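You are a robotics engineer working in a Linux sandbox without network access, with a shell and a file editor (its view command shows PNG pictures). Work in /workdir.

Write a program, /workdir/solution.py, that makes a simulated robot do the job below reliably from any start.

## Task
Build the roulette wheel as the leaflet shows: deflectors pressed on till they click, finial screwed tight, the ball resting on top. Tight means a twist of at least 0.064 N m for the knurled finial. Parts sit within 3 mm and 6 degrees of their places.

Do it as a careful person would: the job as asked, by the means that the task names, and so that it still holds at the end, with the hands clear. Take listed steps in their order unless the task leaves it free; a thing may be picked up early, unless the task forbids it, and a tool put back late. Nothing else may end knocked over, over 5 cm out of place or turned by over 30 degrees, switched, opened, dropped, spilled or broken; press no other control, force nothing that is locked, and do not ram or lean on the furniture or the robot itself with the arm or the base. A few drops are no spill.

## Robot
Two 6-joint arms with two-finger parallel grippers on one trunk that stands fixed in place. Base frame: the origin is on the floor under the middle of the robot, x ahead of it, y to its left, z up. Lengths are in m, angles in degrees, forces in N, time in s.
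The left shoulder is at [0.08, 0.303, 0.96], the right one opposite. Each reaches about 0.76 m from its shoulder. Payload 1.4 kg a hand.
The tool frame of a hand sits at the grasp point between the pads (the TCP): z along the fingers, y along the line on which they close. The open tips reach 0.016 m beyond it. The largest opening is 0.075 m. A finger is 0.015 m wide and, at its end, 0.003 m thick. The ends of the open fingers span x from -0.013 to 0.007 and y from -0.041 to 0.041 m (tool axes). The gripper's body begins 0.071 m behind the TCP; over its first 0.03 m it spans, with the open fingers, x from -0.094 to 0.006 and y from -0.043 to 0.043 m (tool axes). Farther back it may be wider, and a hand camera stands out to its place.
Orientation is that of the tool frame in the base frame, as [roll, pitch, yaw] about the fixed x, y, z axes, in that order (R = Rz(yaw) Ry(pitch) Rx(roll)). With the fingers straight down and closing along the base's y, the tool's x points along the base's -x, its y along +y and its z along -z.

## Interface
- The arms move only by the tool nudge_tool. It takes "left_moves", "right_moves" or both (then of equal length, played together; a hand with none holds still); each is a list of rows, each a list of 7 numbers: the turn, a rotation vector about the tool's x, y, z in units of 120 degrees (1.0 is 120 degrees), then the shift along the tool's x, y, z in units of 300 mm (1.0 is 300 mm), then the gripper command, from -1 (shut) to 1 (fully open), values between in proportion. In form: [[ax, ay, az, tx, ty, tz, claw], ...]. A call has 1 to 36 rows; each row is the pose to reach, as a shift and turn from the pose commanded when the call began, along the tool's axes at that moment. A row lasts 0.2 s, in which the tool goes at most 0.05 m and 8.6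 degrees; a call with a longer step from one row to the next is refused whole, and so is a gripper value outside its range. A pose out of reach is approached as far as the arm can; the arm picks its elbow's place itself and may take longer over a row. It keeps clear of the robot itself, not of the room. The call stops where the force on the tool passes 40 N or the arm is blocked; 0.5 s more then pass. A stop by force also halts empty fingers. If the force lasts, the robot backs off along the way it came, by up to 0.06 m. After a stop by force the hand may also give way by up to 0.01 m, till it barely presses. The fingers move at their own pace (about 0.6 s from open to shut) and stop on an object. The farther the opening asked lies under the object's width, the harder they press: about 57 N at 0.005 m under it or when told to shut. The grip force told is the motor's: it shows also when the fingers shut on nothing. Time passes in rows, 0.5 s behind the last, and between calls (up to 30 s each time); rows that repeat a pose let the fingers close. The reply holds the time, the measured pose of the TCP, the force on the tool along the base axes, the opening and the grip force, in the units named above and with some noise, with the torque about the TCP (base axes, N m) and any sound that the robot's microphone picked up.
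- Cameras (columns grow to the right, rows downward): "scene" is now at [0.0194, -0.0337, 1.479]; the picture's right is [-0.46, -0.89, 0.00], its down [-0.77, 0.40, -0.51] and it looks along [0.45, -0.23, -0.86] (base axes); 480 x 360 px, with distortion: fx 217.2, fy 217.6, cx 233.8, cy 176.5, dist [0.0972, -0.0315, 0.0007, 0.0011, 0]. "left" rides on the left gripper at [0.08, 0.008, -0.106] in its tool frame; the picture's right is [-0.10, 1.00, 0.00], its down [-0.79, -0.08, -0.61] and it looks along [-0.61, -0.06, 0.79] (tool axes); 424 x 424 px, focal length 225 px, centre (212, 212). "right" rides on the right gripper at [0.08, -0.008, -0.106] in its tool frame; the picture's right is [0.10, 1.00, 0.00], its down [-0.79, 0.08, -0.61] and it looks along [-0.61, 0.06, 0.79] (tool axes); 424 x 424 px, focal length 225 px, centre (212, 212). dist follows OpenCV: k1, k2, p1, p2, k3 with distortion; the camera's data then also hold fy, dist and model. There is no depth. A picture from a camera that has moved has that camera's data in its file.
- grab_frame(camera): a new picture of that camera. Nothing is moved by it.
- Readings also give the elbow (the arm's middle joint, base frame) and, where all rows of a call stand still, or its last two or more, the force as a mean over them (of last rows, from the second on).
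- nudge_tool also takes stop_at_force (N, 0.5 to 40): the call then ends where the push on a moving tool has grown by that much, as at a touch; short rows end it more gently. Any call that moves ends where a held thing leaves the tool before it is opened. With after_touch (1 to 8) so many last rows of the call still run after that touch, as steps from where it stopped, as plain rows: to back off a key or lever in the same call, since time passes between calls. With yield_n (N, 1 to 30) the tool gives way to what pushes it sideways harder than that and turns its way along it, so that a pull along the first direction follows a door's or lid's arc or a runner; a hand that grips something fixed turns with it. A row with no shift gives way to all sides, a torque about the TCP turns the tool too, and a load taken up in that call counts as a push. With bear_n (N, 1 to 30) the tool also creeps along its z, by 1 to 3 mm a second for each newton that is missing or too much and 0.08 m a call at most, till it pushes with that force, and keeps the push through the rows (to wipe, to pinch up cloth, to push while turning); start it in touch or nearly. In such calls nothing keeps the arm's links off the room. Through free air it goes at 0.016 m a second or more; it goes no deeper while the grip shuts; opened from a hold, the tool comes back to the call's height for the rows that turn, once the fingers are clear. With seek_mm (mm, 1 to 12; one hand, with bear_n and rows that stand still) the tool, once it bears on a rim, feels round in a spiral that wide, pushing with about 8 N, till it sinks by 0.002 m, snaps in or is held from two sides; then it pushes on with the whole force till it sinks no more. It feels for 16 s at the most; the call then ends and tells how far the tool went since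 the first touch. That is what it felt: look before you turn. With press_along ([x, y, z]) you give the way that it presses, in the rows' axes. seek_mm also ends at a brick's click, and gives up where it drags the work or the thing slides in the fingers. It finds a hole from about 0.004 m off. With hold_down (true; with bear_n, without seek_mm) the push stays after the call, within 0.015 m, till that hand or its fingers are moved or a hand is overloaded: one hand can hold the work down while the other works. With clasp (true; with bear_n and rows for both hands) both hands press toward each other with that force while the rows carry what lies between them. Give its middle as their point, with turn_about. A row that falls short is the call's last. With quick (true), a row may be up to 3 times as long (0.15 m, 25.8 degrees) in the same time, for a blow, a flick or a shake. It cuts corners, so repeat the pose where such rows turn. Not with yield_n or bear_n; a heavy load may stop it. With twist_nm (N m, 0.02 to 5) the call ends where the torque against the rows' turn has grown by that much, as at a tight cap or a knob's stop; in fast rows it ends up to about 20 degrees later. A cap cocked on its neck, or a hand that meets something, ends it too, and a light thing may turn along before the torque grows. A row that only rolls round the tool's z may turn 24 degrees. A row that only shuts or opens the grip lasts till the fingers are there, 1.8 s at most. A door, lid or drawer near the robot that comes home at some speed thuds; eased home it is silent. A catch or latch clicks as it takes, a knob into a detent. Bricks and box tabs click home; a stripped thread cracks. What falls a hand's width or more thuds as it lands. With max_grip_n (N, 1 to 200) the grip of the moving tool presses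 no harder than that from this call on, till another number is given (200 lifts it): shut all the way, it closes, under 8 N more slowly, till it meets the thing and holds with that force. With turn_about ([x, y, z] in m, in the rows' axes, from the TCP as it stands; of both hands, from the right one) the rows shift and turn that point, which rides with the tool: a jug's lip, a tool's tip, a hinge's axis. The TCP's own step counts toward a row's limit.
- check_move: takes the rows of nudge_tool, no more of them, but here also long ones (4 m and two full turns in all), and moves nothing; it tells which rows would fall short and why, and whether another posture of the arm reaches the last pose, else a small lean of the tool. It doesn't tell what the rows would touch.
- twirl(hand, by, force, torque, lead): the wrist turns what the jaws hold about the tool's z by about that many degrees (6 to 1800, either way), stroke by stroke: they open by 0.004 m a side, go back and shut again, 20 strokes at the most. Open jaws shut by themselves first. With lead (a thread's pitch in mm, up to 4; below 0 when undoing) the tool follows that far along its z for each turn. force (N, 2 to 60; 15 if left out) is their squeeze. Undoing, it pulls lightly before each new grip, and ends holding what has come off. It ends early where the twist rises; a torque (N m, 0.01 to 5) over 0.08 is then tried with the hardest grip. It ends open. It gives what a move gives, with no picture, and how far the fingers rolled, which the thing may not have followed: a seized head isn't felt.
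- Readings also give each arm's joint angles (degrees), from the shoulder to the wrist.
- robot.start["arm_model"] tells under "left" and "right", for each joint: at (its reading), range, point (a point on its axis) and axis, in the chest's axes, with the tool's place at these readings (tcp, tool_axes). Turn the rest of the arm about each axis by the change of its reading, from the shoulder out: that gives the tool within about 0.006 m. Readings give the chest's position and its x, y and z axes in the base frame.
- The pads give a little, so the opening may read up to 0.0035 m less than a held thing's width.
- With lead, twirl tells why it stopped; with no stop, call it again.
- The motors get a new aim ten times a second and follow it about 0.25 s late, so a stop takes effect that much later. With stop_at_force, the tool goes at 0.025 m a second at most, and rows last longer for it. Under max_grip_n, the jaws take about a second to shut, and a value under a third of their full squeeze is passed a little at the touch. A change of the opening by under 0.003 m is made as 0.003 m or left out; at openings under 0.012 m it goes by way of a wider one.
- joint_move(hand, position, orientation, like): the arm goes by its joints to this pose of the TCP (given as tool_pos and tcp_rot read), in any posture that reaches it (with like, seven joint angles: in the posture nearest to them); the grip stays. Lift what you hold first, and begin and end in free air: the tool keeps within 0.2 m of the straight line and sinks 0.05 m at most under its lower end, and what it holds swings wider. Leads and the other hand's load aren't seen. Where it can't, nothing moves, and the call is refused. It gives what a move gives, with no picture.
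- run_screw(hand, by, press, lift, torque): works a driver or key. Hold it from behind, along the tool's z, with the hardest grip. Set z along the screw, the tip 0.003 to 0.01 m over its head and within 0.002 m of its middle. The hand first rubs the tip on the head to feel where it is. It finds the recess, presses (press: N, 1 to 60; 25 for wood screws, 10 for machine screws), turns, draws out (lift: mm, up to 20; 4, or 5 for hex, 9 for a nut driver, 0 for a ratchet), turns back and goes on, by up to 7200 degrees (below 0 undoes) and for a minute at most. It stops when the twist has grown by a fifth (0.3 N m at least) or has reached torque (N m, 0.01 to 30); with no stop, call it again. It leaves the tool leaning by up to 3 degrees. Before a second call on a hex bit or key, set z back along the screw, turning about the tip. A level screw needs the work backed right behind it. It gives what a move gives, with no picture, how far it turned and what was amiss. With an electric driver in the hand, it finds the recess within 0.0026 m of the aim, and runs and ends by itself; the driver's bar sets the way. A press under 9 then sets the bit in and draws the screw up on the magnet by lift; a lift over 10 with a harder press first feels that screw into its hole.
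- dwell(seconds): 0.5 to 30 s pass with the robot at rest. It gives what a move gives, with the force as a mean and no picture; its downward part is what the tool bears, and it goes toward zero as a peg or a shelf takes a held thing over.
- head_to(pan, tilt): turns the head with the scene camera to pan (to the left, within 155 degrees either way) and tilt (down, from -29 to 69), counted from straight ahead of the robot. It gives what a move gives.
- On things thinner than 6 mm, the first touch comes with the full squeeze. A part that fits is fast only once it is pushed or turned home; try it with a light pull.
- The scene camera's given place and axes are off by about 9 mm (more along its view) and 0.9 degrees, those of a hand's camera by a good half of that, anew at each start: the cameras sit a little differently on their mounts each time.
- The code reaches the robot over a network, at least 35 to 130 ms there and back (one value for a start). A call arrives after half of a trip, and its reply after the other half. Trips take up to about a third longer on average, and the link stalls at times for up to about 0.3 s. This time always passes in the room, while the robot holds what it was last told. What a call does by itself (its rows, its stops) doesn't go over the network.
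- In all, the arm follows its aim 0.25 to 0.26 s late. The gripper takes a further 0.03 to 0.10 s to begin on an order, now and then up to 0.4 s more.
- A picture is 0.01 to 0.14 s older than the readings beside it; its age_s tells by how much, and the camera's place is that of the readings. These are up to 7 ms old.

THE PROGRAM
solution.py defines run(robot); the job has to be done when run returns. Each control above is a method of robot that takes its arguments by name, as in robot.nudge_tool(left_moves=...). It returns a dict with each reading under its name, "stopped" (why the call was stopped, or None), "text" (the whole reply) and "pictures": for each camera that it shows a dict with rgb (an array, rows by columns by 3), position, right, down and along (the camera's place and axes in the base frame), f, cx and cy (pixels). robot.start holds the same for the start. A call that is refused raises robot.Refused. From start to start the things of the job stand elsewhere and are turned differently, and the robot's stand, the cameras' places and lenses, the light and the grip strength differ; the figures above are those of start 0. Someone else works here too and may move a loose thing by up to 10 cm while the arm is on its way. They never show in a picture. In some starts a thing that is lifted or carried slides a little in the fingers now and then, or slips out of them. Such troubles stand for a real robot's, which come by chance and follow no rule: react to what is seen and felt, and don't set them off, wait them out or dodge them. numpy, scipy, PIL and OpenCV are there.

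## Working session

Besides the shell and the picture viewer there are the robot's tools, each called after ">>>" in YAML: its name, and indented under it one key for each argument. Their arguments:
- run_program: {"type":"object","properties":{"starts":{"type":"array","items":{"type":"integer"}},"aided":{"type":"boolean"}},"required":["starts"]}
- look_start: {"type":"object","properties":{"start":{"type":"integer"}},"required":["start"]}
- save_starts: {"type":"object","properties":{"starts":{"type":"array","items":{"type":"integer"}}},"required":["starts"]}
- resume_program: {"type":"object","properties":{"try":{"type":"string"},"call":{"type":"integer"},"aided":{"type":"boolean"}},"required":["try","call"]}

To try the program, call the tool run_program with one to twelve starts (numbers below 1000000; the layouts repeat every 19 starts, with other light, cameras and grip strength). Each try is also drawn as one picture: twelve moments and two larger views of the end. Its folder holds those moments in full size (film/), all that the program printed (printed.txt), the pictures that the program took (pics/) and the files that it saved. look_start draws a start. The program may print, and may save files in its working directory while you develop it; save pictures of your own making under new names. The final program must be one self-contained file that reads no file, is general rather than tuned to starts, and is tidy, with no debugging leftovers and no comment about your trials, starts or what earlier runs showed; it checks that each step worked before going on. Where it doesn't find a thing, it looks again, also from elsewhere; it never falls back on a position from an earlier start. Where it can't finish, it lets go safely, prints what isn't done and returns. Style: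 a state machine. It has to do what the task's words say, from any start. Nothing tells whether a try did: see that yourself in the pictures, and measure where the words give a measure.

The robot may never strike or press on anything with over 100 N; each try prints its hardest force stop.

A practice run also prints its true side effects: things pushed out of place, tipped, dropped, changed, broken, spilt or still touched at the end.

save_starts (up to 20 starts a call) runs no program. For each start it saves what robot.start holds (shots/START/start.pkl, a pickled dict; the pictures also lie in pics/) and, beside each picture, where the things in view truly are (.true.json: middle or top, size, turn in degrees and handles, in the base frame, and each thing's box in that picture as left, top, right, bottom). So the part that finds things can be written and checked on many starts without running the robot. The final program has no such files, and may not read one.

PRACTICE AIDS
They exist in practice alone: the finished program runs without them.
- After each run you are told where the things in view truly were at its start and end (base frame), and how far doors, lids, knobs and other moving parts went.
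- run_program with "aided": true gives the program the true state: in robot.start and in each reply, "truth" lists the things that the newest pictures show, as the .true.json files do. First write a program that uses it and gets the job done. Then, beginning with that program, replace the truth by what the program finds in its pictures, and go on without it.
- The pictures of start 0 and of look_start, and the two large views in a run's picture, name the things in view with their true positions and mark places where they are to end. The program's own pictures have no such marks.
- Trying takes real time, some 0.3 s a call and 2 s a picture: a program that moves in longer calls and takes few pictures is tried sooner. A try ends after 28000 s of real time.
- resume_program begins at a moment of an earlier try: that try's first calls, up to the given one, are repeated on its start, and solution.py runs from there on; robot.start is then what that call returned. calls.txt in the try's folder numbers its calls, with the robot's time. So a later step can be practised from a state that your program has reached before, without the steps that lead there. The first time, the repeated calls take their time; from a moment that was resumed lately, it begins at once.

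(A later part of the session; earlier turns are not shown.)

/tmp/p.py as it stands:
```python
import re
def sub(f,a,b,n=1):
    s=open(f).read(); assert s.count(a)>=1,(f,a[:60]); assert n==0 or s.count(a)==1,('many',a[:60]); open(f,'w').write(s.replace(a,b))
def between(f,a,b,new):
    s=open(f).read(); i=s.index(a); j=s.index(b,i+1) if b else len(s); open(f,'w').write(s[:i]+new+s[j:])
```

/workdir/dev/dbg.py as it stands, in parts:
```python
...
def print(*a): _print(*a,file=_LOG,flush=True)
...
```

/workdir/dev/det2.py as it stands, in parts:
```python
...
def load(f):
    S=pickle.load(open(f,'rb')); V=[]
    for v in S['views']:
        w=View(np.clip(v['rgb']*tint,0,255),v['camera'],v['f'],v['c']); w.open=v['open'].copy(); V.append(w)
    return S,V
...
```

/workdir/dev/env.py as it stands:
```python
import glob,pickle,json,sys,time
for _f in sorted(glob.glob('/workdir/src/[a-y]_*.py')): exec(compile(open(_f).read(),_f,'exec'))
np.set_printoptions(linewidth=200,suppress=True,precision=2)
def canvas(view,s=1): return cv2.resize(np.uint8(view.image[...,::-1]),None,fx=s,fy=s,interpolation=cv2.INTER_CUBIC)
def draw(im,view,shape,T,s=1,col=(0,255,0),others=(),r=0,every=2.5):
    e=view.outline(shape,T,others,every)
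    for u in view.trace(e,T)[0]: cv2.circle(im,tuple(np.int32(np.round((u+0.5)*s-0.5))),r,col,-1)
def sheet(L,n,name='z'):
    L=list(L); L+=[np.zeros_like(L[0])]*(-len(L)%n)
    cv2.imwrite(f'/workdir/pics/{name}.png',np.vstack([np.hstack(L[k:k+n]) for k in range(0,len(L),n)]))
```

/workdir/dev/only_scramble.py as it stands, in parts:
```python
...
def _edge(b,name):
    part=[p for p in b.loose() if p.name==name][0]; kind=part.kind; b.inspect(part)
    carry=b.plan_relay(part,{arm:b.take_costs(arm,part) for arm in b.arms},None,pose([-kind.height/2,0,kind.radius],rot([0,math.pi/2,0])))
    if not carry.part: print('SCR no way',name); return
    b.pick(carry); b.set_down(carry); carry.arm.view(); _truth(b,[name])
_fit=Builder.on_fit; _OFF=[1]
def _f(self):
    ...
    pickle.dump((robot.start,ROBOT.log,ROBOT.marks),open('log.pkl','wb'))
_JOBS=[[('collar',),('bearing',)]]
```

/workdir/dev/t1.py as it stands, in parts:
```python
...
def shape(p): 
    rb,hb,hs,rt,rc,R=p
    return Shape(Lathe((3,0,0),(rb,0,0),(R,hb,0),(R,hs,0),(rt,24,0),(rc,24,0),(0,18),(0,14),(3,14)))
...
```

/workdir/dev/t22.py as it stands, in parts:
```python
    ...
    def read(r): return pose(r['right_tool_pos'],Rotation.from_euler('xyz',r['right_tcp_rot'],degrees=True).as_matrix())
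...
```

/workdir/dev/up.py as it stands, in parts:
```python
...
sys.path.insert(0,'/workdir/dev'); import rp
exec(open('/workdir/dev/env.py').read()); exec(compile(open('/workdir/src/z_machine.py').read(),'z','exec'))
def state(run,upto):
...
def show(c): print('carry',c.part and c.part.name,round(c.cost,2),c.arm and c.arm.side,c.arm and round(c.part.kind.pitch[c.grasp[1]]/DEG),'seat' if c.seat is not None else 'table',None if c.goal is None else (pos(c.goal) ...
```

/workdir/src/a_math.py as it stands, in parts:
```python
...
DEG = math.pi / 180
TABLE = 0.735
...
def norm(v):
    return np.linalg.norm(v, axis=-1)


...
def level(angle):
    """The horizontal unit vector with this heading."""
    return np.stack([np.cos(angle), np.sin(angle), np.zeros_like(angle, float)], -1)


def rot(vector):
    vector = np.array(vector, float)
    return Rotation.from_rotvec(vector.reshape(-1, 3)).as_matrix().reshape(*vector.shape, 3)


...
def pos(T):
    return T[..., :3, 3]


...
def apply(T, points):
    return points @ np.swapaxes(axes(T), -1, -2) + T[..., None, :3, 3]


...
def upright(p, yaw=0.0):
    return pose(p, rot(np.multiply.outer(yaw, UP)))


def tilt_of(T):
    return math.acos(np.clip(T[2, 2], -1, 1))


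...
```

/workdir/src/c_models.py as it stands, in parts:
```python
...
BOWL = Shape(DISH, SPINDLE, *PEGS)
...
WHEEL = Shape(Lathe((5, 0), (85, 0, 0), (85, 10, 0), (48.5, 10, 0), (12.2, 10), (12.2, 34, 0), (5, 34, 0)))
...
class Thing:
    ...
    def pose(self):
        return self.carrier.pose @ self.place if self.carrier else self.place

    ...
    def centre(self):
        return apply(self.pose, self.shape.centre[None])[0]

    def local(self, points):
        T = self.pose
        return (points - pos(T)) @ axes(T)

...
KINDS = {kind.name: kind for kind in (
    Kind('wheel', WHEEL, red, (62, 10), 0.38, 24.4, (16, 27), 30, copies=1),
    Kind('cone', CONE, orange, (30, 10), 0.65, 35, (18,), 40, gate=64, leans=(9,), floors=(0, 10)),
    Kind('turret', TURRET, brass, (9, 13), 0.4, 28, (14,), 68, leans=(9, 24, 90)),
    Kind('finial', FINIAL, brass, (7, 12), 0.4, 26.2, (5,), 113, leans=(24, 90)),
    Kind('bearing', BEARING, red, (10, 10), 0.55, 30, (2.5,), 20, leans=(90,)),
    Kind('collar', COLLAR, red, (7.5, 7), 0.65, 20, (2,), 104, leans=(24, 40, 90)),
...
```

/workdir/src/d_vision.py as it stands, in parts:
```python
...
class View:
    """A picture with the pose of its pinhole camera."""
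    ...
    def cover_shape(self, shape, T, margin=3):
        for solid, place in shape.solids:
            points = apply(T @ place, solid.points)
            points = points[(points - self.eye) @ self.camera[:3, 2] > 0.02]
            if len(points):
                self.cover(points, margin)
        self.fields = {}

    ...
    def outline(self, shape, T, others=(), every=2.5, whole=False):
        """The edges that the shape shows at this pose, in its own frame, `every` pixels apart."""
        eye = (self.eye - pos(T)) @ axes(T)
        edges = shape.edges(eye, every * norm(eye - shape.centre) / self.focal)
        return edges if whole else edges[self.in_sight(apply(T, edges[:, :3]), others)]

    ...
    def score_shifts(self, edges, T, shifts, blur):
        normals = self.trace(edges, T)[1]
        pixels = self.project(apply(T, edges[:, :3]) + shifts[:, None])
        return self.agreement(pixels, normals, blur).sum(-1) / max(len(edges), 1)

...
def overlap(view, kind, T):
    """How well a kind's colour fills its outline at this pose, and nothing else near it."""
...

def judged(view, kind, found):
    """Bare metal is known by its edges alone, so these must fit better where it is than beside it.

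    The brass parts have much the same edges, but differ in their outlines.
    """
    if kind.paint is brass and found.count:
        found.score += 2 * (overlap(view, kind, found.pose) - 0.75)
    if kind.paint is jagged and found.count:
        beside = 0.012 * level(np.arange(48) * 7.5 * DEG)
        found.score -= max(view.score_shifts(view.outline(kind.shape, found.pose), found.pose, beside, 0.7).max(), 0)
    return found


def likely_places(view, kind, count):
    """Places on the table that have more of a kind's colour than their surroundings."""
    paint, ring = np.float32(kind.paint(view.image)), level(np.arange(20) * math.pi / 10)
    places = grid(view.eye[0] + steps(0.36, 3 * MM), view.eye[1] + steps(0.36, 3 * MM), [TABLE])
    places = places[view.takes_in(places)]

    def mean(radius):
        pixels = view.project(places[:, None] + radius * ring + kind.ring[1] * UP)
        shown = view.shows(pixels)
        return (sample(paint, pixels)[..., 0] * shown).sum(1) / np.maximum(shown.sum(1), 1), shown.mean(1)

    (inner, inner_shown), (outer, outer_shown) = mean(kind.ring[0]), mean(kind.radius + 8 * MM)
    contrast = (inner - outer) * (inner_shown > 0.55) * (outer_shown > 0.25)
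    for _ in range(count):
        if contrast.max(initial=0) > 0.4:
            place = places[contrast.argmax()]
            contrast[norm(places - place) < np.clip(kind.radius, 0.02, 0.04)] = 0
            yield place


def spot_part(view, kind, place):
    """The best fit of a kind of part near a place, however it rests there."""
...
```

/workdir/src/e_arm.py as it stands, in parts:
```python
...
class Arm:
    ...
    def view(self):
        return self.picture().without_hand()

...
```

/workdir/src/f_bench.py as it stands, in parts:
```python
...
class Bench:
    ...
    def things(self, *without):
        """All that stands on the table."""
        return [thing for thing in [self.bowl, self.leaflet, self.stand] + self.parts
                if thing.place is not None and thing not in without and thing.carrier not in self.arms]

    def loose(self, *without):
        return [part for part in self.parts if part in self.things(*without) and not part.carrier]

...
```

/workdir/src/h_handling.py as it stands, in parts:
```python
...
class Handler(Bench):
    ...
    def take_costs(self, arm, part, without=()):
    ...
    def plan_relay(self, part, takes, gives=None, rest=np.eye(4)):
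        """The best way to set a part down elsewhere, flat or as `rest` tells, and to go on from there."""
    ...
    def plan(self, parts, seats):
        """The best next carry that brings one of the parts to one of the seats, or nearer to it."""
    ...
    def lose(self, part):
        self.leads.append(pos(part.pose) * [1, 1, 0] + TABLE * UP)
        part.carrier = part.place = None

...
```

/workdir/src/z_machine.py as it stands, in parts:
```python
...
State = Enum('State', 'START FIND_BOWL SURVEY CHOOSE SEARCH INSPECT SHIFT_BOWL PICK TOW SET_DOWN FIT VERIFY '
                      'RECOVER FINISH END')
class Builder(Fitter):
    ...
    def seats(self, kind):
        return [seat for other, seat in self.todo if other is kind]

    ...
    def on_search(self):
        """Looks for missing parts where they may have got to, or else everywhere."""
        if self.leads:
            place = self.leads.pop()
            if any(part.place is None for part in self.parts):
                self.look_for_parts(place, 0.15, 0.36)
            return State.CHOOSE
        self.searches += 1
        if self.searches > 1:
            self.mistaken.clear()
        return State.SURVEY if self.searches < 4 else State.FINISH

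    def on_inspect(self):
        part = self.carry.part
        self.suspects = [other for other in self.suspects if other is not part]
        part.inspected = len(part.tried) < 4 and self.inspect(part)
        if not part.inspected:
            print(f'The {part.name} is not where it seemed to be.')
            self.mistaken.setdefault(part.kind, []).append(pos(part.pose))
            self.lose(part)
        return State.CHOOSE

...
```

View /workdir/pics/z5.png

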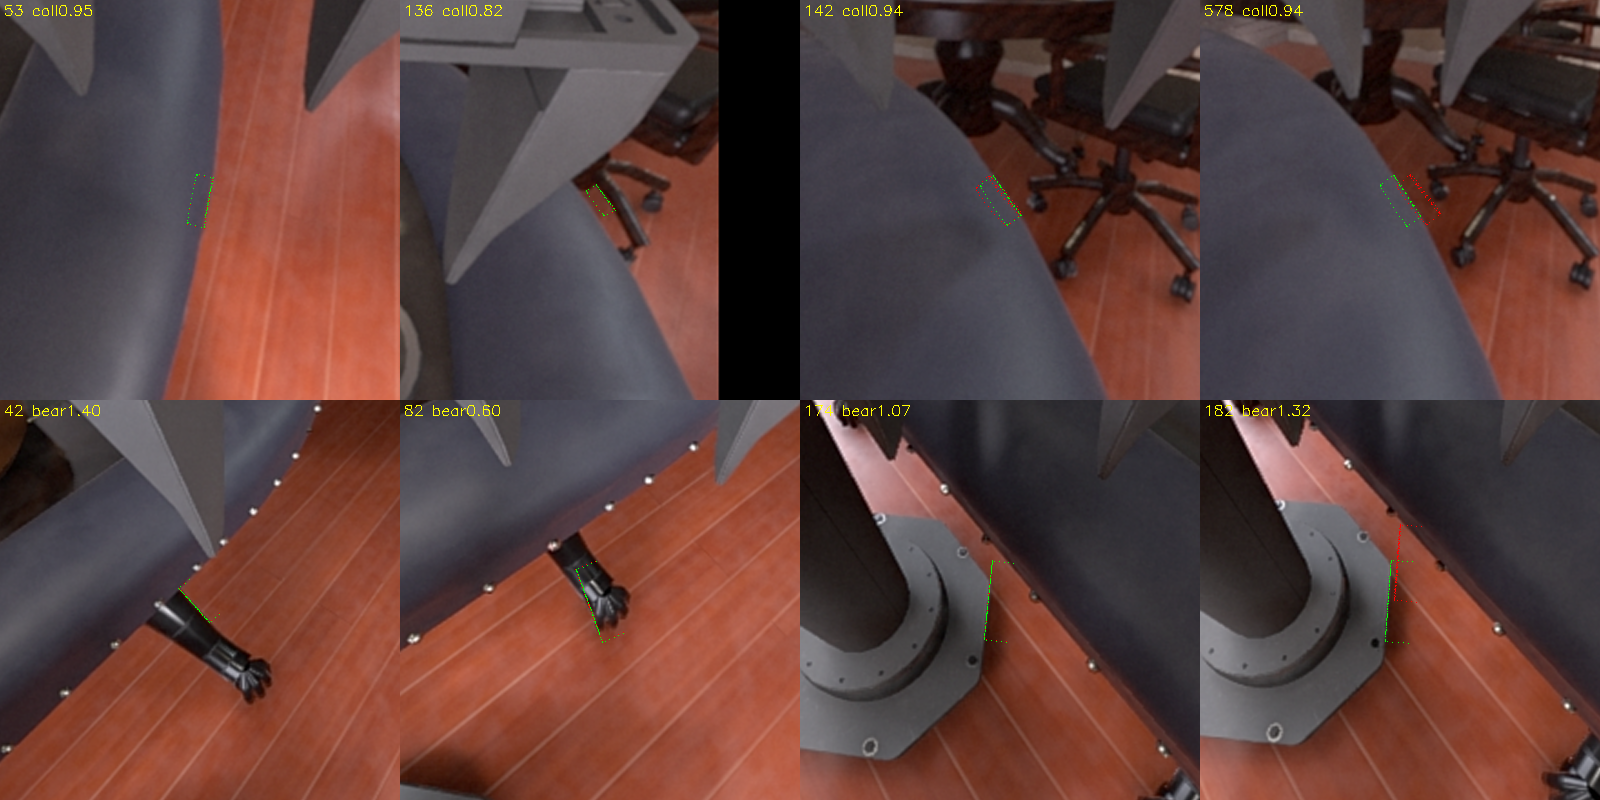

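```bash
cd /workdir && sed -i 's/0.55, 30, (2.5,), 20, leans=(90,)),/0.55, 30, (2.5,), 20),/' src/c_models.py && cat > dev/t_col.py <<'E'
exec(open('/workdir/dev/env.py').read())
import re,time
k=KINDS[sys.argv[1]]; out=[]
for d in sys.argv[2:]:
    start,log,marks=pickle.load(open(d+'/log.pkl','rb')); cams={m[0]:m[2] for m in marks}; ns=[i+1 for i,l in enumerate(log) if l[0]=='grab_frame' and l[1]['camera']!='scene']
    want=set(m[0] for m in marks if m[1]==k.name)
    for n in ns:
        if not(n<230 or n in want and n<640) or n not in cams: continue
        r=log[n-1][2]; p=list(r['pictures'].values())[0]; v=View(p['rgb'],cams[n],p['f'],(p['cx']-.5,p['cy']-.5))
        T=r.get('truth') or []
        for t in T:
            if 'wheel' in t['name'] or 'bowl' in t['name']:
                ms=[m for m in marks if m[1] in t['name'] and m[0]<=n]
                if ms: v.cover_shape(BOWL if 'bowl' in t['name'] else WHEEL,ms[-1][4],5)
        tr=[t for t in T if k.name in t['name']]
        for place in likely_places(v,k,3):
            f=spot_part(v,k,place); c=apply(f.pose,k.shape.centre[None])[0]
            if f.score<0.4: continue
            pos_=bool(tr) and norm((c-tr[0]['centre'])[:2])<0.028 and tr[0]['centre'][2]<0.76
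            print(d[-11:],n,'POS' if pos_ else 'neg','score %.2f tilt %.0f overlap %.2f dist %.2f'%(f.score,tilt_of(f.pose)/DEG,overlap(v,k,f.pose),norm(c-v.eye)),'true',tr[0]['tilt'] if pos_ else -1,c.round(2),flush=True)
E
export OMP_NUM_THREADS=1; (timeout 560 python3 dev/t_col.py collar runs/064_start{4,5,0} runs/065_start13 > /tmp/c1.txt 2>&1 &) ; timeout 560 python3 dev/t_col.py collar runs/065_start{1,4} runs/064_start{14,16,6} > /tmp/c2.txt 2>&1; sleep 5; wc -l /tmp/c?.txt; tail -3 /tmp/c1.txt
```

```text
  552 /tmp/c1.txt
  563 /tmp/c2.txt
 1115 total
065_start13 603 POS score 1.31 tilt 9 overlap 0.65 dist 0.22 true 0 [0.42 0.34 0.74]
065_start13 603 neg score 0.54 tilt 31 overlap 0.37 dist 0.43 true -1 [0.76 0.15 0.74]
065_start13 603 neg score 0.88 tilt 101 overlap 0.21 dist 0.36 true -1 [0.7  0.2  0.75]
```

```bash
cd /workdir && python3 - <<'E'
import re,numpy as np
R=[]
for l in open('/tmp/c1.txt').readlines()+open('/tmp/c2.txt').readlines():
    m=re.match(r'(\S+) (\d+) (POS|neg) score (\S+) tilt (\S+) overlap (\S+) dist (\S+) true (\S+) (.*)',l)
    if m: R.append((m[1],int(m[2]),m[3]=='POS',*map(float,m.groups()[3:8]),m[9]))
def q(x): return np.percentile(x,[0,5,25,50,75,95,100]).round(2) if len(x) else None
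for name,f in (('pos flat true, fit flat',lambda r:r[2] and r[7]<4 and r[4]<4),('pos flat true, fit lean',lambda r:r[2] and r[7]<4 and r[4]>=4),('pos lean, fit lean',lambda r:r[2] and r[7]>=4 and r[4]>=4),('pos lean, fit flat',lambda r:r[2] and r[7]>=4 and r[4]<4),('neg flat',lambda r:not r[2] and r[4]<4),('neg lean',lambda r:not r[2] and r[4]>=4)):
    S=[r for r in R if f(r)]; print(name,len(S),'\n  score',q([r[3] for r in S]),'\n  overlap',q([r[5] for r in S]),'\n  tilt',q([r[4] for r in S]))
print('negs, best by combined')
for r in sorted([r for r in R if not r[2]],key=lambda r:-(r[3]+2*(r[5]-.75)))[:25]: print(r)
print('flat true, fit lean')
for r in [r for r in R if r[2] and r[7]<4 and r[4]>=4][:20]: print(r)
E
```

```text
pos flat true, fit flat 142 
  score [0.44 0.63 0.85 1.09 1.22 1.35 1.46] 
  overlap [0.45 0.6  0.71 0.76 0.79 0.84 0.87] 
  tilt [0. 0. 0. 0. 1. 1. 1.]
pos flat true, fit lean 17 
  score [0.55 0.57 0.76 0.78 1.36 1.49 1.52] 
  overlap [0.02 0.07 0.4  0.54 0.62 0.68 0.73] 
  tilt [ 8.   8.8 21.  33.  46.  94.  98. ]
pos lean, fit lean 95 
  score [0.45 0.59 0.81 0.98 1.09 1.28 1.43] 
  overlap [0.04 0.42 0.62 0.74 0.79 0.83 0.86] 
  tilt [25.  27.  37.  41.  43.  60.8 92. ]
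pos lean, fit flat 0 
  score None 
  overlap None 
  tilt None
neg flat 77 
  score [0.41 0.43 0.5  0.59 0.73 0.82 0.88] 
  overlap [0.   0.32 0.36 0.4  0.51 0.57 0.7 ] 
  tilt [0. 0. 0. 0. 0. 1. 1.]
neg lean 784 
  score [0.4  0.43 0.53 0.65 0.78 1.03 1.39] 
  overlap [0.   0.   0.21 0.3  0.39 0.5  0.71] 
  tilt [ 14.  27.  38.  43.  85.  97. 108.]
negs, best by combined
('064_start16', 44, False, 1.39, 99.0, 0.55, 0.3, -1.0, '[ 0.15 -0.31  0.74]')
('/065_start1', 195, False, 1.27, 41.0, 0.6, 0.42, -1.0, '[ 0.11 -0.19  0.74]')
('/065_start4', 190, False, 1.08, 44.0, 0.56, 0.39, -1.0, '[ 0.11 -0.18  0.74]')
('064_start14', 22, False, 1.16, 97.0, 0.5, 0.24, -1.0, '[ 0.14 -0.41  0.74]')
('064_start16', 44, False, 1.39, 98.0, 0.33, 0.34, -1.0, '[ 0.15 -0.12  0.74]')
('/064_start0', 130, False, 0.6, 0.0, 0.7, 0.44, -1.0, '[ 0.75 -0.35  0.74]')
('/064_start6', 271, False, 0.67, 87.0, 0.63, 0.21, -1.0, '[0.35 0.36 0.74]')
('/064_start0', 57, False, 0.88, 35.0, 0.52, 0.23, -1.0, '[ 0.31 -0.68  0.75]')
('/064_start5', 355, False, 0.74, 95.0, 0.59, 0.33, -1.0, '[ 0.69 -0.31  0.74]')
('/065_start4', 74, False, 0.72, 42.0, 0.6, 0.37, -1.0, '[ 0.28 -0.58  0.74]')
('/064_start0', 209, False, 0.83, 35.0, 0.53, 0.16, -1.0, '[ 0.32 -0.68  0.75]')
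('/064_start5', 202, False, 0.76, 96.0, 0.56, 0.29, -1.0, '[ 0.7  -0.31  0.75]')
('064_start14', 74, False, 0.9, 38.0, 0.49, 0.16, -1.0, '[ 0.31 -0.1   0.75]')
('/064_start4', 179, False, 0.72, 98.0, 0.58, 0.32, -1.0, '[ 0.68 -0.34  0.74]')
('/065_start4', 147, False, 1.01, 34.0, 0.43, 0.37, -1.0, '[ 0.12 -0.58  0.74]')
('/065_start1', 208, False, 0.45, 38.0, 0.71, 0.42, -1.0, '[ 0.11 -0.18  0.74]')
('/064_start0', 10, False, 0.71, 46.0, 0.58, 0.43, -1.0, '[ 0.74 -0.35  0.74]')
('/064_start5', 221, False, 0.82, 46.0, 0.52, 0.28, -1.0, '[ 0.26 -0.61  0.75]')
('/065_start1', 126, False, 0.68, 95.0, 0.59, 0.35, -1.0, '[ 0.7  -0.47  0.74]')
('/064_start6', 84, False, 0.9, 45.0, 0.48, 0.42, -1.0, '[ 0.3  -0.16  0.74]')
('064_start16', 167, False, 1.1, 101.0, 0.37, 0.25, -1.0, '[ 0.15 -0.33  0.75]')
('/064_start0', 145, False, 1.0, 89.0, 0.42, 0.25, -1.0, '[ 0.15 -0.5   0.75]')
('/064_start0', 181, False, 0.88, 37.0, 0.48, 0.24, -1.0, '[ 0.31 -0.68  0.74]')
('064_start14', 27, False, 0.94, 40.0, 0.45, 0.32, -1.0, '[ 0.32 -0.1   0.74]')
('064_start14', 178, False, 1.02, 31.0, 0.41, 0.22, -1.0, '[ 0.3  -0.58  0.74]')
flat true, fit lean
('/064_start5', 8, True, 0.58, 42.0, 0.73, 0.37, 0.0, '[ 0.43 -0.16  0.74]')
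('/064_start5', 18, True, 1.14, 33.0, 0.58, 0.29, 0.0, '[ 0.44 -0.16  0.74]')
('/064_start5', 37, True, 1.36, 26.0, 0.59, 0.28, 0.0, '[ 0.44 -0.16  0.74]')
('/064_start5', 45, True, 1.4, 19.0, 0.56, 0.27, 0.0, '[ 0.44 -0.16  0.74]')
('065_start13', 68, True, 0.76, 31.0, 0.47, 0.31, 0.0, '[0.42 0.34 0.74]')
('065_start13', 453, True, 1.48, 8.0, 0.62, 0.22, 0.0, '[0.42 0.34 0.74]')
('065_start13', 603, True, 1.31, 9.0, 0.65, 0.22, 0.0, '[0.42 0.34 0.74]')
('/065_start1', 148, True, 0.6, 43.0, 0.31, 0.32, 0.0, '[0.51 0.06 0.74]')
('/065_start4', 128, True, 0.76, 80.0, 0.22, 0.28, 0.0, '[0.46 0.03 0.75]')
('/065_start4', 133, True, 0.78, 28.0, 0.5, 0.27, 0.0, '[0.44 0.02 0.74]')
('/065_start4', 206, True, 0.92, 93.0, 0.02, 0.21, 0.0, '[0.44 0.03 0.74]')
('/065_start4', 208, True, 0.76, 44.0, 0.4, 0.2, 0.0, '[0.44 0.04 0.74]')
('064_start14', 67, True, 0.55, 98.0, 0.08, 0.43, 0.0, '[ 0.6  -0.    0.75]')
('064_start14', 567, True, 1.52, 21.0, 0.51, 0.21, 0.0, '[ 0.37 -0.    0.74]')
('064_start16', 46, True, 0.78, 46.0, 0.67, 0.4, 0.0, '[0.59 0.04 0.74]')
('064_start16', 122, True, 0.67, 87.0, 0.54, 0.15, 0.0, '[0.59 0.05 0.74]')
('/064_start6', 82, True, 1.44, 14.0, 0.63, 0.21, 0.0, '[0.39 0.31 0.74]')
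```

```bash
cd /workdir && export OMP_NUM_THREADS=1; (timeout 500 python3 dev/t_col.py spacer runs/064_start{4,5,0} runs/065_start13 > /tmp/c1.txt 2>&1 &) ; timeout 500 python3 dev/t_col.py spacer runs/065_start{1,4} runs/064_start{14,16,6} > /tmp/c2.txt 2>&1; sleep 10; cat > /tmp/an.py <<'E'
import re,numpy as np
R=[]
for l in open('/tmp/c1.txt').readlines()+open('/tmp/c2.txt').readlines():
    m=re.match(r'(\S+) (\d+) (POS|neg) score (\S+) tilt (\S+) overlap (\S+) dist (\S+) true (\S+) (.*)',l)
    if m: R.append((m[1],int(m[2]),m[3]=='POS',*map(float,m.groups()[3:8]),m[9]))
def q(x): return np.percentile(x,[0,5,25,50,75,95,100]).round(2) if len(x) else None
for name,f in (('pos flat true, fit flat',lambda r:r[2] and r[7]<4 and r[4]<4),('pos flat true, fit lean',lambda r:r[2] and r[7]<4 and r[4]>=4),('pos lean, fit lean',lambda r:r[2] and r[7]>=4 and r[4]>=4),('neg flat',lambda r:not r[2] and r[4]<4),('neg lean',lambda r:not r[2] and r[4]>=4)):
    S=[r for r in R if f(r)]; print(name,len(S),' score',q([r[3] for r in S]),' overlap',q([r[5] for r in S]))
for r in sorted([r for r in R if not r[2]],key=lambda r:-r[3])[:14]: print(r)
E
python3 /tmp/an.py; grep -l -E "found spacer.* (8|9|10)[0-9]\.[0-9]+ #" runs/0[3-6]*/log.txt
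```

```text
pos flat true, fit flat 159  score [0.43 0.75 1.14 1.31 1.39 1.48 1.54]  overlap [0.44 0.58 0.72 0.77 0.82 0.86 0.88]
pos flat true, fit lean 17  score [0.4  0.42 0.46 0.73 0.83 0.97 1.03]  overlap [0.09 0.24 0.41 0.54 0.75 0.83 0.84]
pos lean, fit lean 0  score None  overlap None
neg flat 349  score [0.4  0.42 0.48 0.54 0.72 1.09 1.24]  overlap [0.01 0.25 0.43 0.49 0.55 0.63 0.74]
neg lean 828  score [0.4  0.41 0.46 0.55 0.7  0.92 1.25]  overlap [0.   0.23 0.36 0.45 0.55 0.67 0.83]
('064_start16', 165, False, 1.25, 77.0, 0.52, 0.34, -1.0, '[0.15 0.04 0.75]')
('/064_start0', 219, False, 1.24, 3.0, 0.41, 0.16, -1.0, '[ 0.31 -0.68  0.75]')
('064_start16', 224, False, 1.24, 86.0, 0.52, 0.31, -1.0, '[ 0.71 -0.18  0.75]')
('/065_start4', 294, False, 1.2, 1.0, 0.5, 0.17, -1.0, '[ 0.27 -0.58  0.75]')
('/064_start0', 200, False, 1.19, 0.0, 0.49, 0.16, -1.0, '[ 0.31 -0.68  0.75]')
('065_start13', 42, False, 1.19, 90.0, 0.57, 0.26, -1.0, '[ 0.21 -0.27  0.75]')
('/064_start6', 97, False, 1.18, 92.0, 0.27, 0.21, -1.0, '[0.37 0.12 0.74]')
('/064_start4', 465, False, 1.17, 0.0, 0.51, 0.17, -1.0, '[ 0.27 -0.58  0.75]')
('065_start13', 93, False, 1.17, 95.0, 0.52, 0.19, -1.0, '[ 0.27 -0.23  0.75]')
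('/064_start5', 211, False, 1.16, 0.0, 0.48, 0.16, -1.0, '[ 0.26 -0.61  0.75]')
('/064_start0', 155, False, 1.16, 86.0, 0.32, 0.38, -1.0, '[ 0.73 -0.59  0.75]')
('/065_start4', 305, False, 1.16, 2.0, 0.58, 0.12, -1.0, '[ 0.27 -0.58  0.75]')
('064_start14', 201, False, 1.16, 3.0, 0.55, 0.17, -1.0, '[ 0.3  -0.57  0.75]')
('/065_start4', 299, False, 1.15, 1.0, 0.58, 0.13, -1.0, '[ 0.27 -0.58  0.75]')
```

```bash
cd /workdir && python3 - <<'E'
exec(open('dev/p.py').read())
between('src/d_vision.py','def judged','def likely_places','''def judged(view, kind, found):
    """Corrects the score of a fit where edges alone mislead.

    The brass parts have much the same edges, but differ in their outlines.  A ring seen edge-on fits
    any straight line, so its colour must fill it.  Bare metal must fit better where it is than beside it.
    """
    if kind.paint is brass and found.count:
        found.score += 2 * (overlap(view, kind, found.pose) - 0.75)
    if kind.paint in (red, white) and found.count and tilt_of(found.pose) > 4 * DEG:
        found.score *= np.clip((overlap(view, kind, found.pose) - 0.5) / 0.2, 0, 1)
    if kind.paint is jagged and found.count:
        beside = 0.012 * level(np.arange(48) * 7.5 * DEG)
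        found.score -= max(view.score_shifts(view.outline(kind.shape, found.pose), found.pose, beside, 0.7).max(), 0)
    return found


''')
sub('src/z_machine.py','''        self.searches += 1
        if self.searches > 1:
            self.mistaken.clear()
        return State.SURVEY if self.searches < 4 else State.FINISH
''','''        self.searches += 1
        if self.searches > 3:
            return State.FINISH
        if self.searches > 1:
            self.mistaken.clear()
        for part in self.loose():
            if part.kind is self.todo[0][0] and self.searches != 2:    # With no way to take it, it may be a likeness.
                self.dismiss(part)
        return State.SURVEY

    def dismiss(self, part):
        self.mistaken.setdefault(part.kind, []).append(pos(part.pose))
        self.lose(part)
''')
sub('src/z_machine.py','''            self.mistaken.setdefault(part.kind, []).append(pos(part.pose))
            self.lose(part)
        return State.CHOOSE''','''            self.dismiss(part)
        return State.CHOOSE''')
sub('dev/only_scramble.py',"{arm:b.take_costs(arm,part) for arm in b.arms},None","{arm:0.05*b.take_costs(arm,part) for arm in b.arms},None")
between('dev/only_scramble.py','_JOBS=[[',None,"_JOBS=[[('collar',),('spacer',)],[('collar','cross',(17,21,0),8),('spacer',)]]\n")
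sub('dev/only_scramble.py',"_OFF=[1]","_OFF=[]")
E
./mk.sh dbg only_scramble; python3 dev/names.py; sed -n '615,660p' runs/065_start4/log.txt | cut -c1-120; grep "TRUTH cross" runs/065*/log.txt
cat > /tmp/t.py <<'E'
exec(open('/workdir/dev/up.py').read())
np.set_printoptions(linewidth=200,suppress=True,precision=2)
B=state('063_start90',75)
for name in ('collar','spacer'):
    p=part(B,name); k=p.kind; lying=pose([-k.height/2,0,k.radius],rot([0,math.pi/2,0]))
    show(B.plan_relay(p,{a:0.05*B.take_costs(a,p) for a in B.arms},None,lying))
    P=p.place
    for yaw in (0,1,2,3,4,5):
        p.place=upright(pos(P),yaw)@lying; t=time.process_time(); c=B.plan([p],B.seats(k)); show(c); print('   cpu',round(time.process_time()-t))
    p.place=P
E
OMP_NUM_THREADS=1 timeout 550 python3 /tmp/t.py
```

```text
2535 solution.py
held 0.57 159 [-0.1   0.37 -0.23 -0.54  0.09 -0.35] #528
see bowl 1.48 113 0.94 [-0.03  0.22 -0.1  -0.08  0.08  0.06] #528
held 0.51 157 [-0.17  0.27 -0.13 -0.2  -0.19 -0.19] #533
see bowl 1.51 122 4.99 [-0.18 -0.69  0.51 -0.22  0.01  0.  ] #533
dab 0 [-2.03  0.36 23.18] [0. 0. 0.] [ 0.7  0.3 -0.8] #533
rests [-2.03  0.36 23.18] #533
held 0.51 156 [-0.18  0.27 -0.11 -0.2  -0.2  -0.2 ] #534
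see bowl 1.52 121 1.29 [-0.06 -0.07  0.2  -0.11  0.01  0.03] #534
wriggle 13.00 [ 0.1  -0.16 12.23] [ 0.1 -0.4 -0.1] #538
lower -2.77 [ 0.52 -0.31  0.17] [ 0.2 -0.3  2.9] snap None #539
STATE VERIFY 4 891.50 cpu 147 #542
see bowl 1.49 125 0.41 [-0.05  0.36  0.11 -0.03  0.01  0.05] #543
height cross 0.55 0.50 14.00 #543
  TRUTH cross handle [ 0.  0. 99.] yaw 104.0 tilt 0
VERIFY: the cross is not at its seat
STATE RECOVER 4 891.50 cpu 155 #543
STATE CHOOSE 4 901.10 cpu 155 #544
carry cross 1.28 right 1.00 seat [0.   0.   0.09] #544
STATE PICK 4 901.10 cpu 155 #544
see bowl 1.50 154 0.46 [ 0.04  0.14 -0.31 -0.05  0.03  0.03] #547
settled [ 0.26 -0.06  0.15 -0.03 -0.15  0.11] #548
see bowl 1.55 147 0.86 [-0.02  0.33  0.02 -0.08 -0.02  0.06] #549
settled [-0.47  0.06  0.09  0.08  0.23 -0.31] #550
see bowl 1.57 145 2.25 [ 0.27  0.47 -0.06 -0.08 -0.02  0.07] #551
settled [ 0.11 -0.54 -0.17  0.03 -0.05 -0.01] #552
see bowl 1.58 144 0.53 [ 0.14  0.06  0.01 -0.06 -0.04  0.02] #553
gripped 20.90 54.10 [ 0.46  0.49 -0.55 -0.08 -0.1   0.21] #554
STATE FIT 4 911.20 cpu 156 #554
lower -4.00 [ 0.08 -0.01  0.26] [0.8 0.7 2.5] snap None #556
STATE VERIFY 4 917.90 cpu 157 #559
see bowl 1.49 152 0.93 [-0.34 -0.09 -0.11 -0.12  0.09  0.01] #560
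height cross 0.65 0.00 0.00 #560
  TRUTH cross handle [-1.   -0.05 99.  ] yaw 90.0 tilt 0
STATE CHOOSE 3 917.90 cpu 161 #560
carry collar 0.93 right 1.00 seat [0.  0.  0.1] #560
STATE INSPECT 3 917.90 cpu 163 #560
see collar 1.27 68 0.72 [ 0.59 -0.27 -0.65  0.58 -0.65 -0.05] #563
STATE CHOOSE 3 930.50 cpu 164 #563
carry collar 0.93 right 1.00 seat [0.  0.  0.1] #563
STATE PICK 3 930.50 cpu 165 #563
see collar 1.21 69 1.04 [-0.22  0.56  0.72 -0.73 -1.04  0.02] #566
settled [ 0.64 -0.23  1.39  0.1  -0.12 -0.04] #567
see collar 1.21 81 1.50 [ 0.55 -0.65 -0.82 -0.93 -0.78 -0.02] #568
settled [-0.7  -0.97 -0.69  0.13 -0.1  -0.13] #569
see collar 1.22 86 1.51 [ 0.35 -0.6  -0.65 -0.9  -0.66 -0.02] #570
settled [ 0.32  0.29  0.7  -0.06  0.14 -0.01] #575
runs/065_start1/log.txt:  TRUTH cross handle [ 0.  0. 99.] yaw -76.0 tilt 0
runs/065_start1/log.txt:  TRUTH cross handle [ 0.  0. 99.] yaw 270.0 tilt 0
runs/065_start4/log.txt:  TRUTH cross handle [ 0.  0. 99.] yaw 104.0 tilt 0
runs/065_start4/log.txt:  TRUTH cross handle [-1.   -0.05 99.  ] yaw 90.0 tilt 0
carry collar 2.69 right 53 table (array([ 0.48, -0.04,  0.74]), 90)
carry None inf None None table None
   cpu 1
carry None inf None None table None
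   cpu 1
carry None inf None None table None
   cpu 1
carry collar 4.71 right -50 table (array([ 0.49, -0.5 ,  0.74]), 90)
   cpu 3
carry collar 4.04 right -50 table (array([ 0.58, -0.07,  0.74]), 90)
   cpu 3
carry None inf None None table None
   cpu 1
carry None inf None None table None
carry spacer 3.06 right 90 table (array([ 0.55, -0.2 ,  0.75]), 90)
   cpu 8
carry spacer 2.63 right -90 table (array([ 0.49, -0.04,  0.75]), 90)
   cpu 2
carry spacer 2.87 right -90 table (array([ 0.46, -0.07,  0.75]), 90)
   cpu 2
carry spacer 3.41 right -90 table (array([ 0.54, -0.48,  0.75]), 90)
   cpu 2
carry spacer 2.89 right -90 table (array([ 0.54, -0.17,  0.75]), 90)
   cpu 2
carry spacer 2.73 right 90 table (array([ 0.46, -0.01,  0.75]), 90)
   cpu 3
```

```bash
cd /workdir && cat > /tmp/t.py <<'E'
exec(open('/workdir/dev/up.py').read())
np.set_printoptions(linewidth=200,suppress=True,precision=2)
B=state('063_start90',75)
p=part(B,'collar'); k=p.kind; lying=pose([-k.height/2,0,k.radius],rot([0,math.pi/2,0])); P=p.place
print(pos(P),[(t.name,round(norm(t.centre-p.centre)*1e3)) for t in B.things(p) if norm(t.centre-p.centre)<0.12 or t.name=='leaflet'], B.leaflet.local(p.centre))
for at in (pos(P),[0.49,-0.04,TABLE]):
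  for yaw in (0,1,2,3,4,5):
    p.place=upright(at,yaw)@lying
    print(yaw,[[(round(k.pitch[c]/DEG)) for c in np.flatnonzero(np.isfinite(B.take_costs(a,p)).any(0))] for a in B.arms])
    c=B.plan([p],B.seats(k)); show(c)
    for _ in range(3):
        if c.part and c.seat is None and tilt_of(c.goal)>1: p.place=c.goal; c=B.plan([p],B.seats(k)); show(c)
E
OMP_NUM_THREADS=1 timeout 550 python3 /tmp/t.py
```

```text
[ 0.61 -0.01  0.73] [('leaflet', 388), ('deflector', 86)] [-0.34 -0.12 -0.  ]
0 [[], []]
carry None inf None None table None
1 [[], []]
carry None inf None None table None
2 [[], []]
carry None inf None None table None
3 [[-50], [-50]]
carry collar 4.21 right -50 table (array([ 0.55, -0.17,  0.74]), 90)
carry collar 3.39 right 53 table (array([ 0.35, -0.05,  0.73]), 0)
4 [[-50], []]
carry collar 4.04 right -50 table (array([ 0.58, -0.07,  0.74]), 90)
carry collar 3.71 right 53 table (array([ 0.35, -0.05,  0.73]), 0)
5 [[], []]
carry None inf None None table None
0 [[90, 105, 120], [120]]
carry collar 3.9 right 90 table (array([0.46, 0.03, 0.74]), 90)
carry collar 3.88 right 53 table (array([ 0.35, -0.03,  0.73]), 0)
1 [[90, 105, 120], [-90, 90]]
carry collar 4.52 right 90 table (array([ 0.54, -0.2 ,  0.74]), 90)
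carry collar 3.68 right 53 table (array([ 0.37, -0.02,  0.73]), 0)
2 [[-90, -70, 75, 90, 105, 120], [-70]]
carry collar 2.96 right -90 table (array([ 0.51, -0.51,  0.74]), 90)
carry collar 3.91 right 53 table (array([ 0.34, -0.02,  0.73]), 0)
3 [[-90, -70, -50], [-70, -50]]
carry collar 3.44 right -90 table (array([ 0.54, -0.5 ,  0.74]), 90)
carry collar 4.18 right 53 table (array([ 0.44, -0.53,  0.73]), 0)
4 [[-70, -50], [61, -90, 90]]
carry collar 3.6 right -70 table (array([ 0.54, -0.19,  0.74]), 90)
carry collar 3.98 right 53 table (array([ 0.35, -0.03,  0.73]), 0)
5 [[53, 57, 61, -90, -70, -50, 75, 90, 105], [120]]
carry collar 3.7 right 53 table (array([ 0.35, -0.  ,  0.73]), 0)
```

>>> run_program:
  starts: [4,13,1,5]
  aided: true

```text
start 4: the program ran to its end; ended at 1443 s after 846 calls; force stops 0; side effects: none; picture: runs/066_start4/film.png
truly, at the start (base frame, m): roulette bowl middle [0.363, -0.339, 0.797], turned -93.0 degrees; white spacer middle [0.286, -0.638, 0.741], turned -160.0 degrees; ball bearing middle [0.267, -0.579, 0.74], turned -45.0 degrees; numbered wheel middle [0.463, -0.694, 0.752], turned -60.0 degrees; wooden cone middle [0.464, -0.06, 0.749], turned -73.0 degrees; brass turret middle [0.315, -0.086, 0.747], turned -178.0 degrees; cross handle middle [0.594, -0.045, 0.74], turned 119.0 degrees; red collar middle [0.44, 0.036, 0.738], turned -97.0 degrees; roulette ball middle [0.295, -0.522, 0.753], turned -90.0 degrees; knurled finial middle [0.497, -0.157, 0.747], turned -26.0 degrees; diamond deflector middle [0.39, 0.034, 0.74], turned -121.0 degrees; diamond deflector middle [0.365, -0.117, 0.74], turned -111.0 degrees; diamond deflector middle [0.353, 0.169, 0.74], turned 51.0 degrees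; diamond deflector middle [0.406, 0.092, 0.74], turned 135.0 degrees; ball stand middle [0.295, -0.522, 0.741], turned -90.0 degrees; brown chip carrier middle [0.506, 0.72, 0.87], turned -60.0 degrees
truly, at the end (base frame, m): roulette bowl middle [0.363, -0.339, 0.797], turned -93.0 degrees; white spacer middle [0.363, -0.339, 0.749], turned -36.0 degrees; numbered wheel middle [0.363, -0.338, 0.782], turned -92.0 degrees; wooden cone middle [0.363, -0.339, 0.789], turned -25.0 degrees; brass turret middle [0.363, -0.339, 0.816], turned 89.0 degrees; cross handle middle [0.363, -0.339, 0.834], turned -3.0 degrees; red collar middle [0.363, -0.339, 0.843], turned -75.0 degrees; knurled finial middle [0.363, -0.339, 0.86], turned -10.0 degrees; diamond deflector middle [0.368, -0.235, 0.79], turned -93.0 degrees; diamond deflector middle [0.359, -0.443, 0.79], turned 87.0 degrees; diamond deflector middle [0.259, -0.334, 0.79], turned 89.0 degrees; diamond deflector middle [0.467, -0.343, 0.79], turned -93.0 degrees; ball stand middle [0.295, -0.522, 0.741], turned -90.0 degrees
left [] cpu 228

start 13: the program ran to its end; ended at 1927 s after 1137 calls; force stops 0; side effects: none; picture: runs/066_start13/film.png
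truly, at the start (base frame, m): roulette bowl middle [0.554, -0.002, 0.797], turned -45.0 degrees; white spacer middle [0.663, -0.283, 0.741], turned 37.0 degrees; ball bearing middle [0.678, -0.218, 0.74], turned 46.0 degrees; numbered wheel middle [0.772, -0.138, 0.752], turned -45.0 degrees; wooden cone middle [0.339, 0.088, 0.749], turned -36.0 degrees; brass turret middle [0.283, 0.238, 0.747], turned -116.0 degrees; cross handle middle [0.452, 0.195, 0.74], turned 24.0 degrees; red collar middle [0.418, 0.337, 0.738], turned 91.0 degrees; knurled finial middle [0.516, 0.244, 0.747], turned -133.0 degrees; diamond deflector middle [0.478, 0.359, 0.74], turned 92.0 degrees; diamond deflector middle [0.351, 0.257, 0.74], turned 126.0 degrees; diamond deflector middle [0.393, 0.275, 0.74], turned 142.0 degrees; diamond deflector middle [0.308, 0.29, 0.74], turned 68.0 degrees; card case middle [0.247, 0.817, 0.77], turned -25.0 degrees
truly, at the end (base frame, m): roulette bowl middle [0.588, 0.0, 0.797], turned -46.0 degrees; numbered wheel middle [0.588, 0.0, 0.782], turned -46.0 degrees; wooden cone middle [0.589, -0.001, 0.789], turned 8.0 degrees; brass turret middle [0.588, 0.0, 0.816], turned -49.0 degrees; cross handle middle [0.588, 0.0, 0.834], turned -46.0 degrees; red collar middle [0.589, 0.0, 0.843], turned 85.0 degrees; roulette ball middle [0.588, 0.0, 0.878], turned -20.0 degrees; knurled finial middle [0.588, 0.0, 0.86], turned -157.0 degrees; diamond deflector middle [0.664, 0.072, 0.79], turned 134.0 degrees; diamond deflector middle [0.66, -0.075, 0.79], turned -46.0 degrees
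left [] cpu 225

start 1: the program ran to its end; ended at 1283 s after 740 calls; force stops 0; side effects: none; picture: runs/066_start1/film.png
truly, at the start (base frame, m): roulette bowl middle [0.393, -0.383, 0.797], turned -93.0 degrees; white spacer middle [0.325, -0.644, 0.741], turned -124.0 degrees; numbered wheel middle [0.45, -0.681, 0.752], turned -89.0 degrees; wooden cone middle [0.556, -0.096, 0.755], turned 133.0 degrees; brass turret middle [0.492, 0.017, 0.747], turned -102.0 degrees; cross handle middle [0.532, -0.16, 0.741], turned -102.0 degrees; red collar middle [0.507, 0.053, 0.738], turned 150.0 degrees; roulette ball middle [0.262, -0.577, 0.753], turned -104.0 degrees; knurled finial middle [0.385, -0.049, 0.747], turned -178.0 degrees; diamond deflector middle [0.459, -0.181, 0.74], turned -84.0 degrees; diamond deflector middle [0.411, -0.189, 0.74], turned -124.0 degrees; diamond deflector middle [0.393, 0.051, 0.74], turned 53.0 degrees; diamond deflector middle [0.374, -0.143, 0.74], turned 102.0 degrees; ball stand middle [0.262, -0.577, 0.741], turned -104.0 degrees; price card middle [0.528, 0.625, 0.96], turned -62.0 degrees; brown chip carrier middle [0.506, 0.67, 0.87], turned -60.0 degrees
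truly, at the end (base frame, m): roulette bowl middle [0.393, -0.383, 0.797], turned -93.0 degrees; numbered wheel middle [0.393, -0.383, 0.782], turned -92.0 degrees; wooden cone middle [0.393, -0.383, 0.789], turned -28.0 degrees; brass turret middle [0.393, -0.382, 0.816], turned -174.0 degrees; cross handle middle [0.392, -0.383, 0.834], turned 177.0 degrees; red collar middle [0.392, -0.383, 0.843], turned 79.0 degrees; roulette ball middle [0.393, -0.383, 0.878], turned -106.0 degrees; knurled finial middle [0.393, -0.383, 0.86], turned 129.0 degrees; diamond deflector middle [0.289, -0.378, 0.79], turned 87.0 degrees; diamond deflector middle [0.397, -0.279, 0.79], turned -93.0 degrees; diamond deflector middle [0.497, -0.387, 0.79], turned -93.0 degrees; diamond deflector middle [0.388, -0.487, 0.79], turned -92.0 degrees; ball stand middle [0.261, -0.578, 0.741], turned -104.0 degrees
left [] cpu 194

start 5: the program ran to its end; ended at 1415 s after 762 calls; force stops 0; side effects: none; picture: runs/066_start5/film.png
truly, at the start (base frame, m): roulette bowl middle [0.373, -0.337, 0.797], turned -87.0 degrees; white spacer middle [0.316, -0.609, 0.741], turned 71.0 degrees; ball bearing middle [0.261, -0.614, 0.74], turned 134.0 degrees; numbered wheel middle [0.497, -0.67, 0.752], turned -27.0 degrees; wooden cone middle [0.412, -0.03, 0.749], turned 90.0 degrees; brass turret middle [0.321, -0.115, 0.747], turned 167.0 degrees; cross handle middle [0.449, 0.101, 0.74], turned 134.0 degrees; red collar middle [0.434, -0.157, 0.738], turned 50.0 degrees; roulette ball middle [0.325, -0.521, 0.753], turned -89.0 degrees; knurled finial middle [0.56, 0.004, 0.747], turned 81.0 degrees; diamond deflector middle [0.564, -0.089, 0.74],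 turned -168.0 degrees; diamond deflector middle [0.558, -0.189, 0.74], turned -37.0 degrees; diamond deflector middle [0.617, -0.031, 0.74], turned 94.0 degrees; diamond deflector middle [0.558, -0.128, 0.74], turned 0.0 degrees; ball stand middle [0.325, -0.521, 0.741], turned -89.0 degrees; brown chip carrier middle [0.506, 0.72, 0.87], turned -60.0 degrees
truly, at the end (base frame, m): roulette bowl middle [0.373, -0.337, 0.797], turned -87.0 degrees; numbered wheel middle [0.373, -0.337, 0.782], turned -87.0 degrees; wooden cone middle [0.372, -0.337, 0.789], turned 43.0 degrees; brass turret middle [0.372, -0.337, 0.816], turned 105.0 degrees; cross handle middle [0.373, -0.337, 0.834], turned 3.0 degrees; red collar middle [0.422, 0.087, 0.744], turned 179.0 degrees; roulette ball middle [0.325, -0.521, 0.753], turned -89.0 degrees; knurled finial middle [0.56, 0.004, 0.747], turned 81.0 degrees; diamond deflector middle [0.477, -0.331, 0.79], turned 94.0 degrees; diamond deflector middle [0.378, -0.441, 0.79], turned -86.0 degrees; diamond deflector middle [0.269, -0.343, 0.79], turned -89.0 degrees; diamond deflector middle [0.367, -0.233, 0.79], turned 94.0 degrees; ball stand middle [0.325, -0.521, 0.741], turned -89.0 degrees
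left ['collar', 'finial', 'ball'] cpu 241
```

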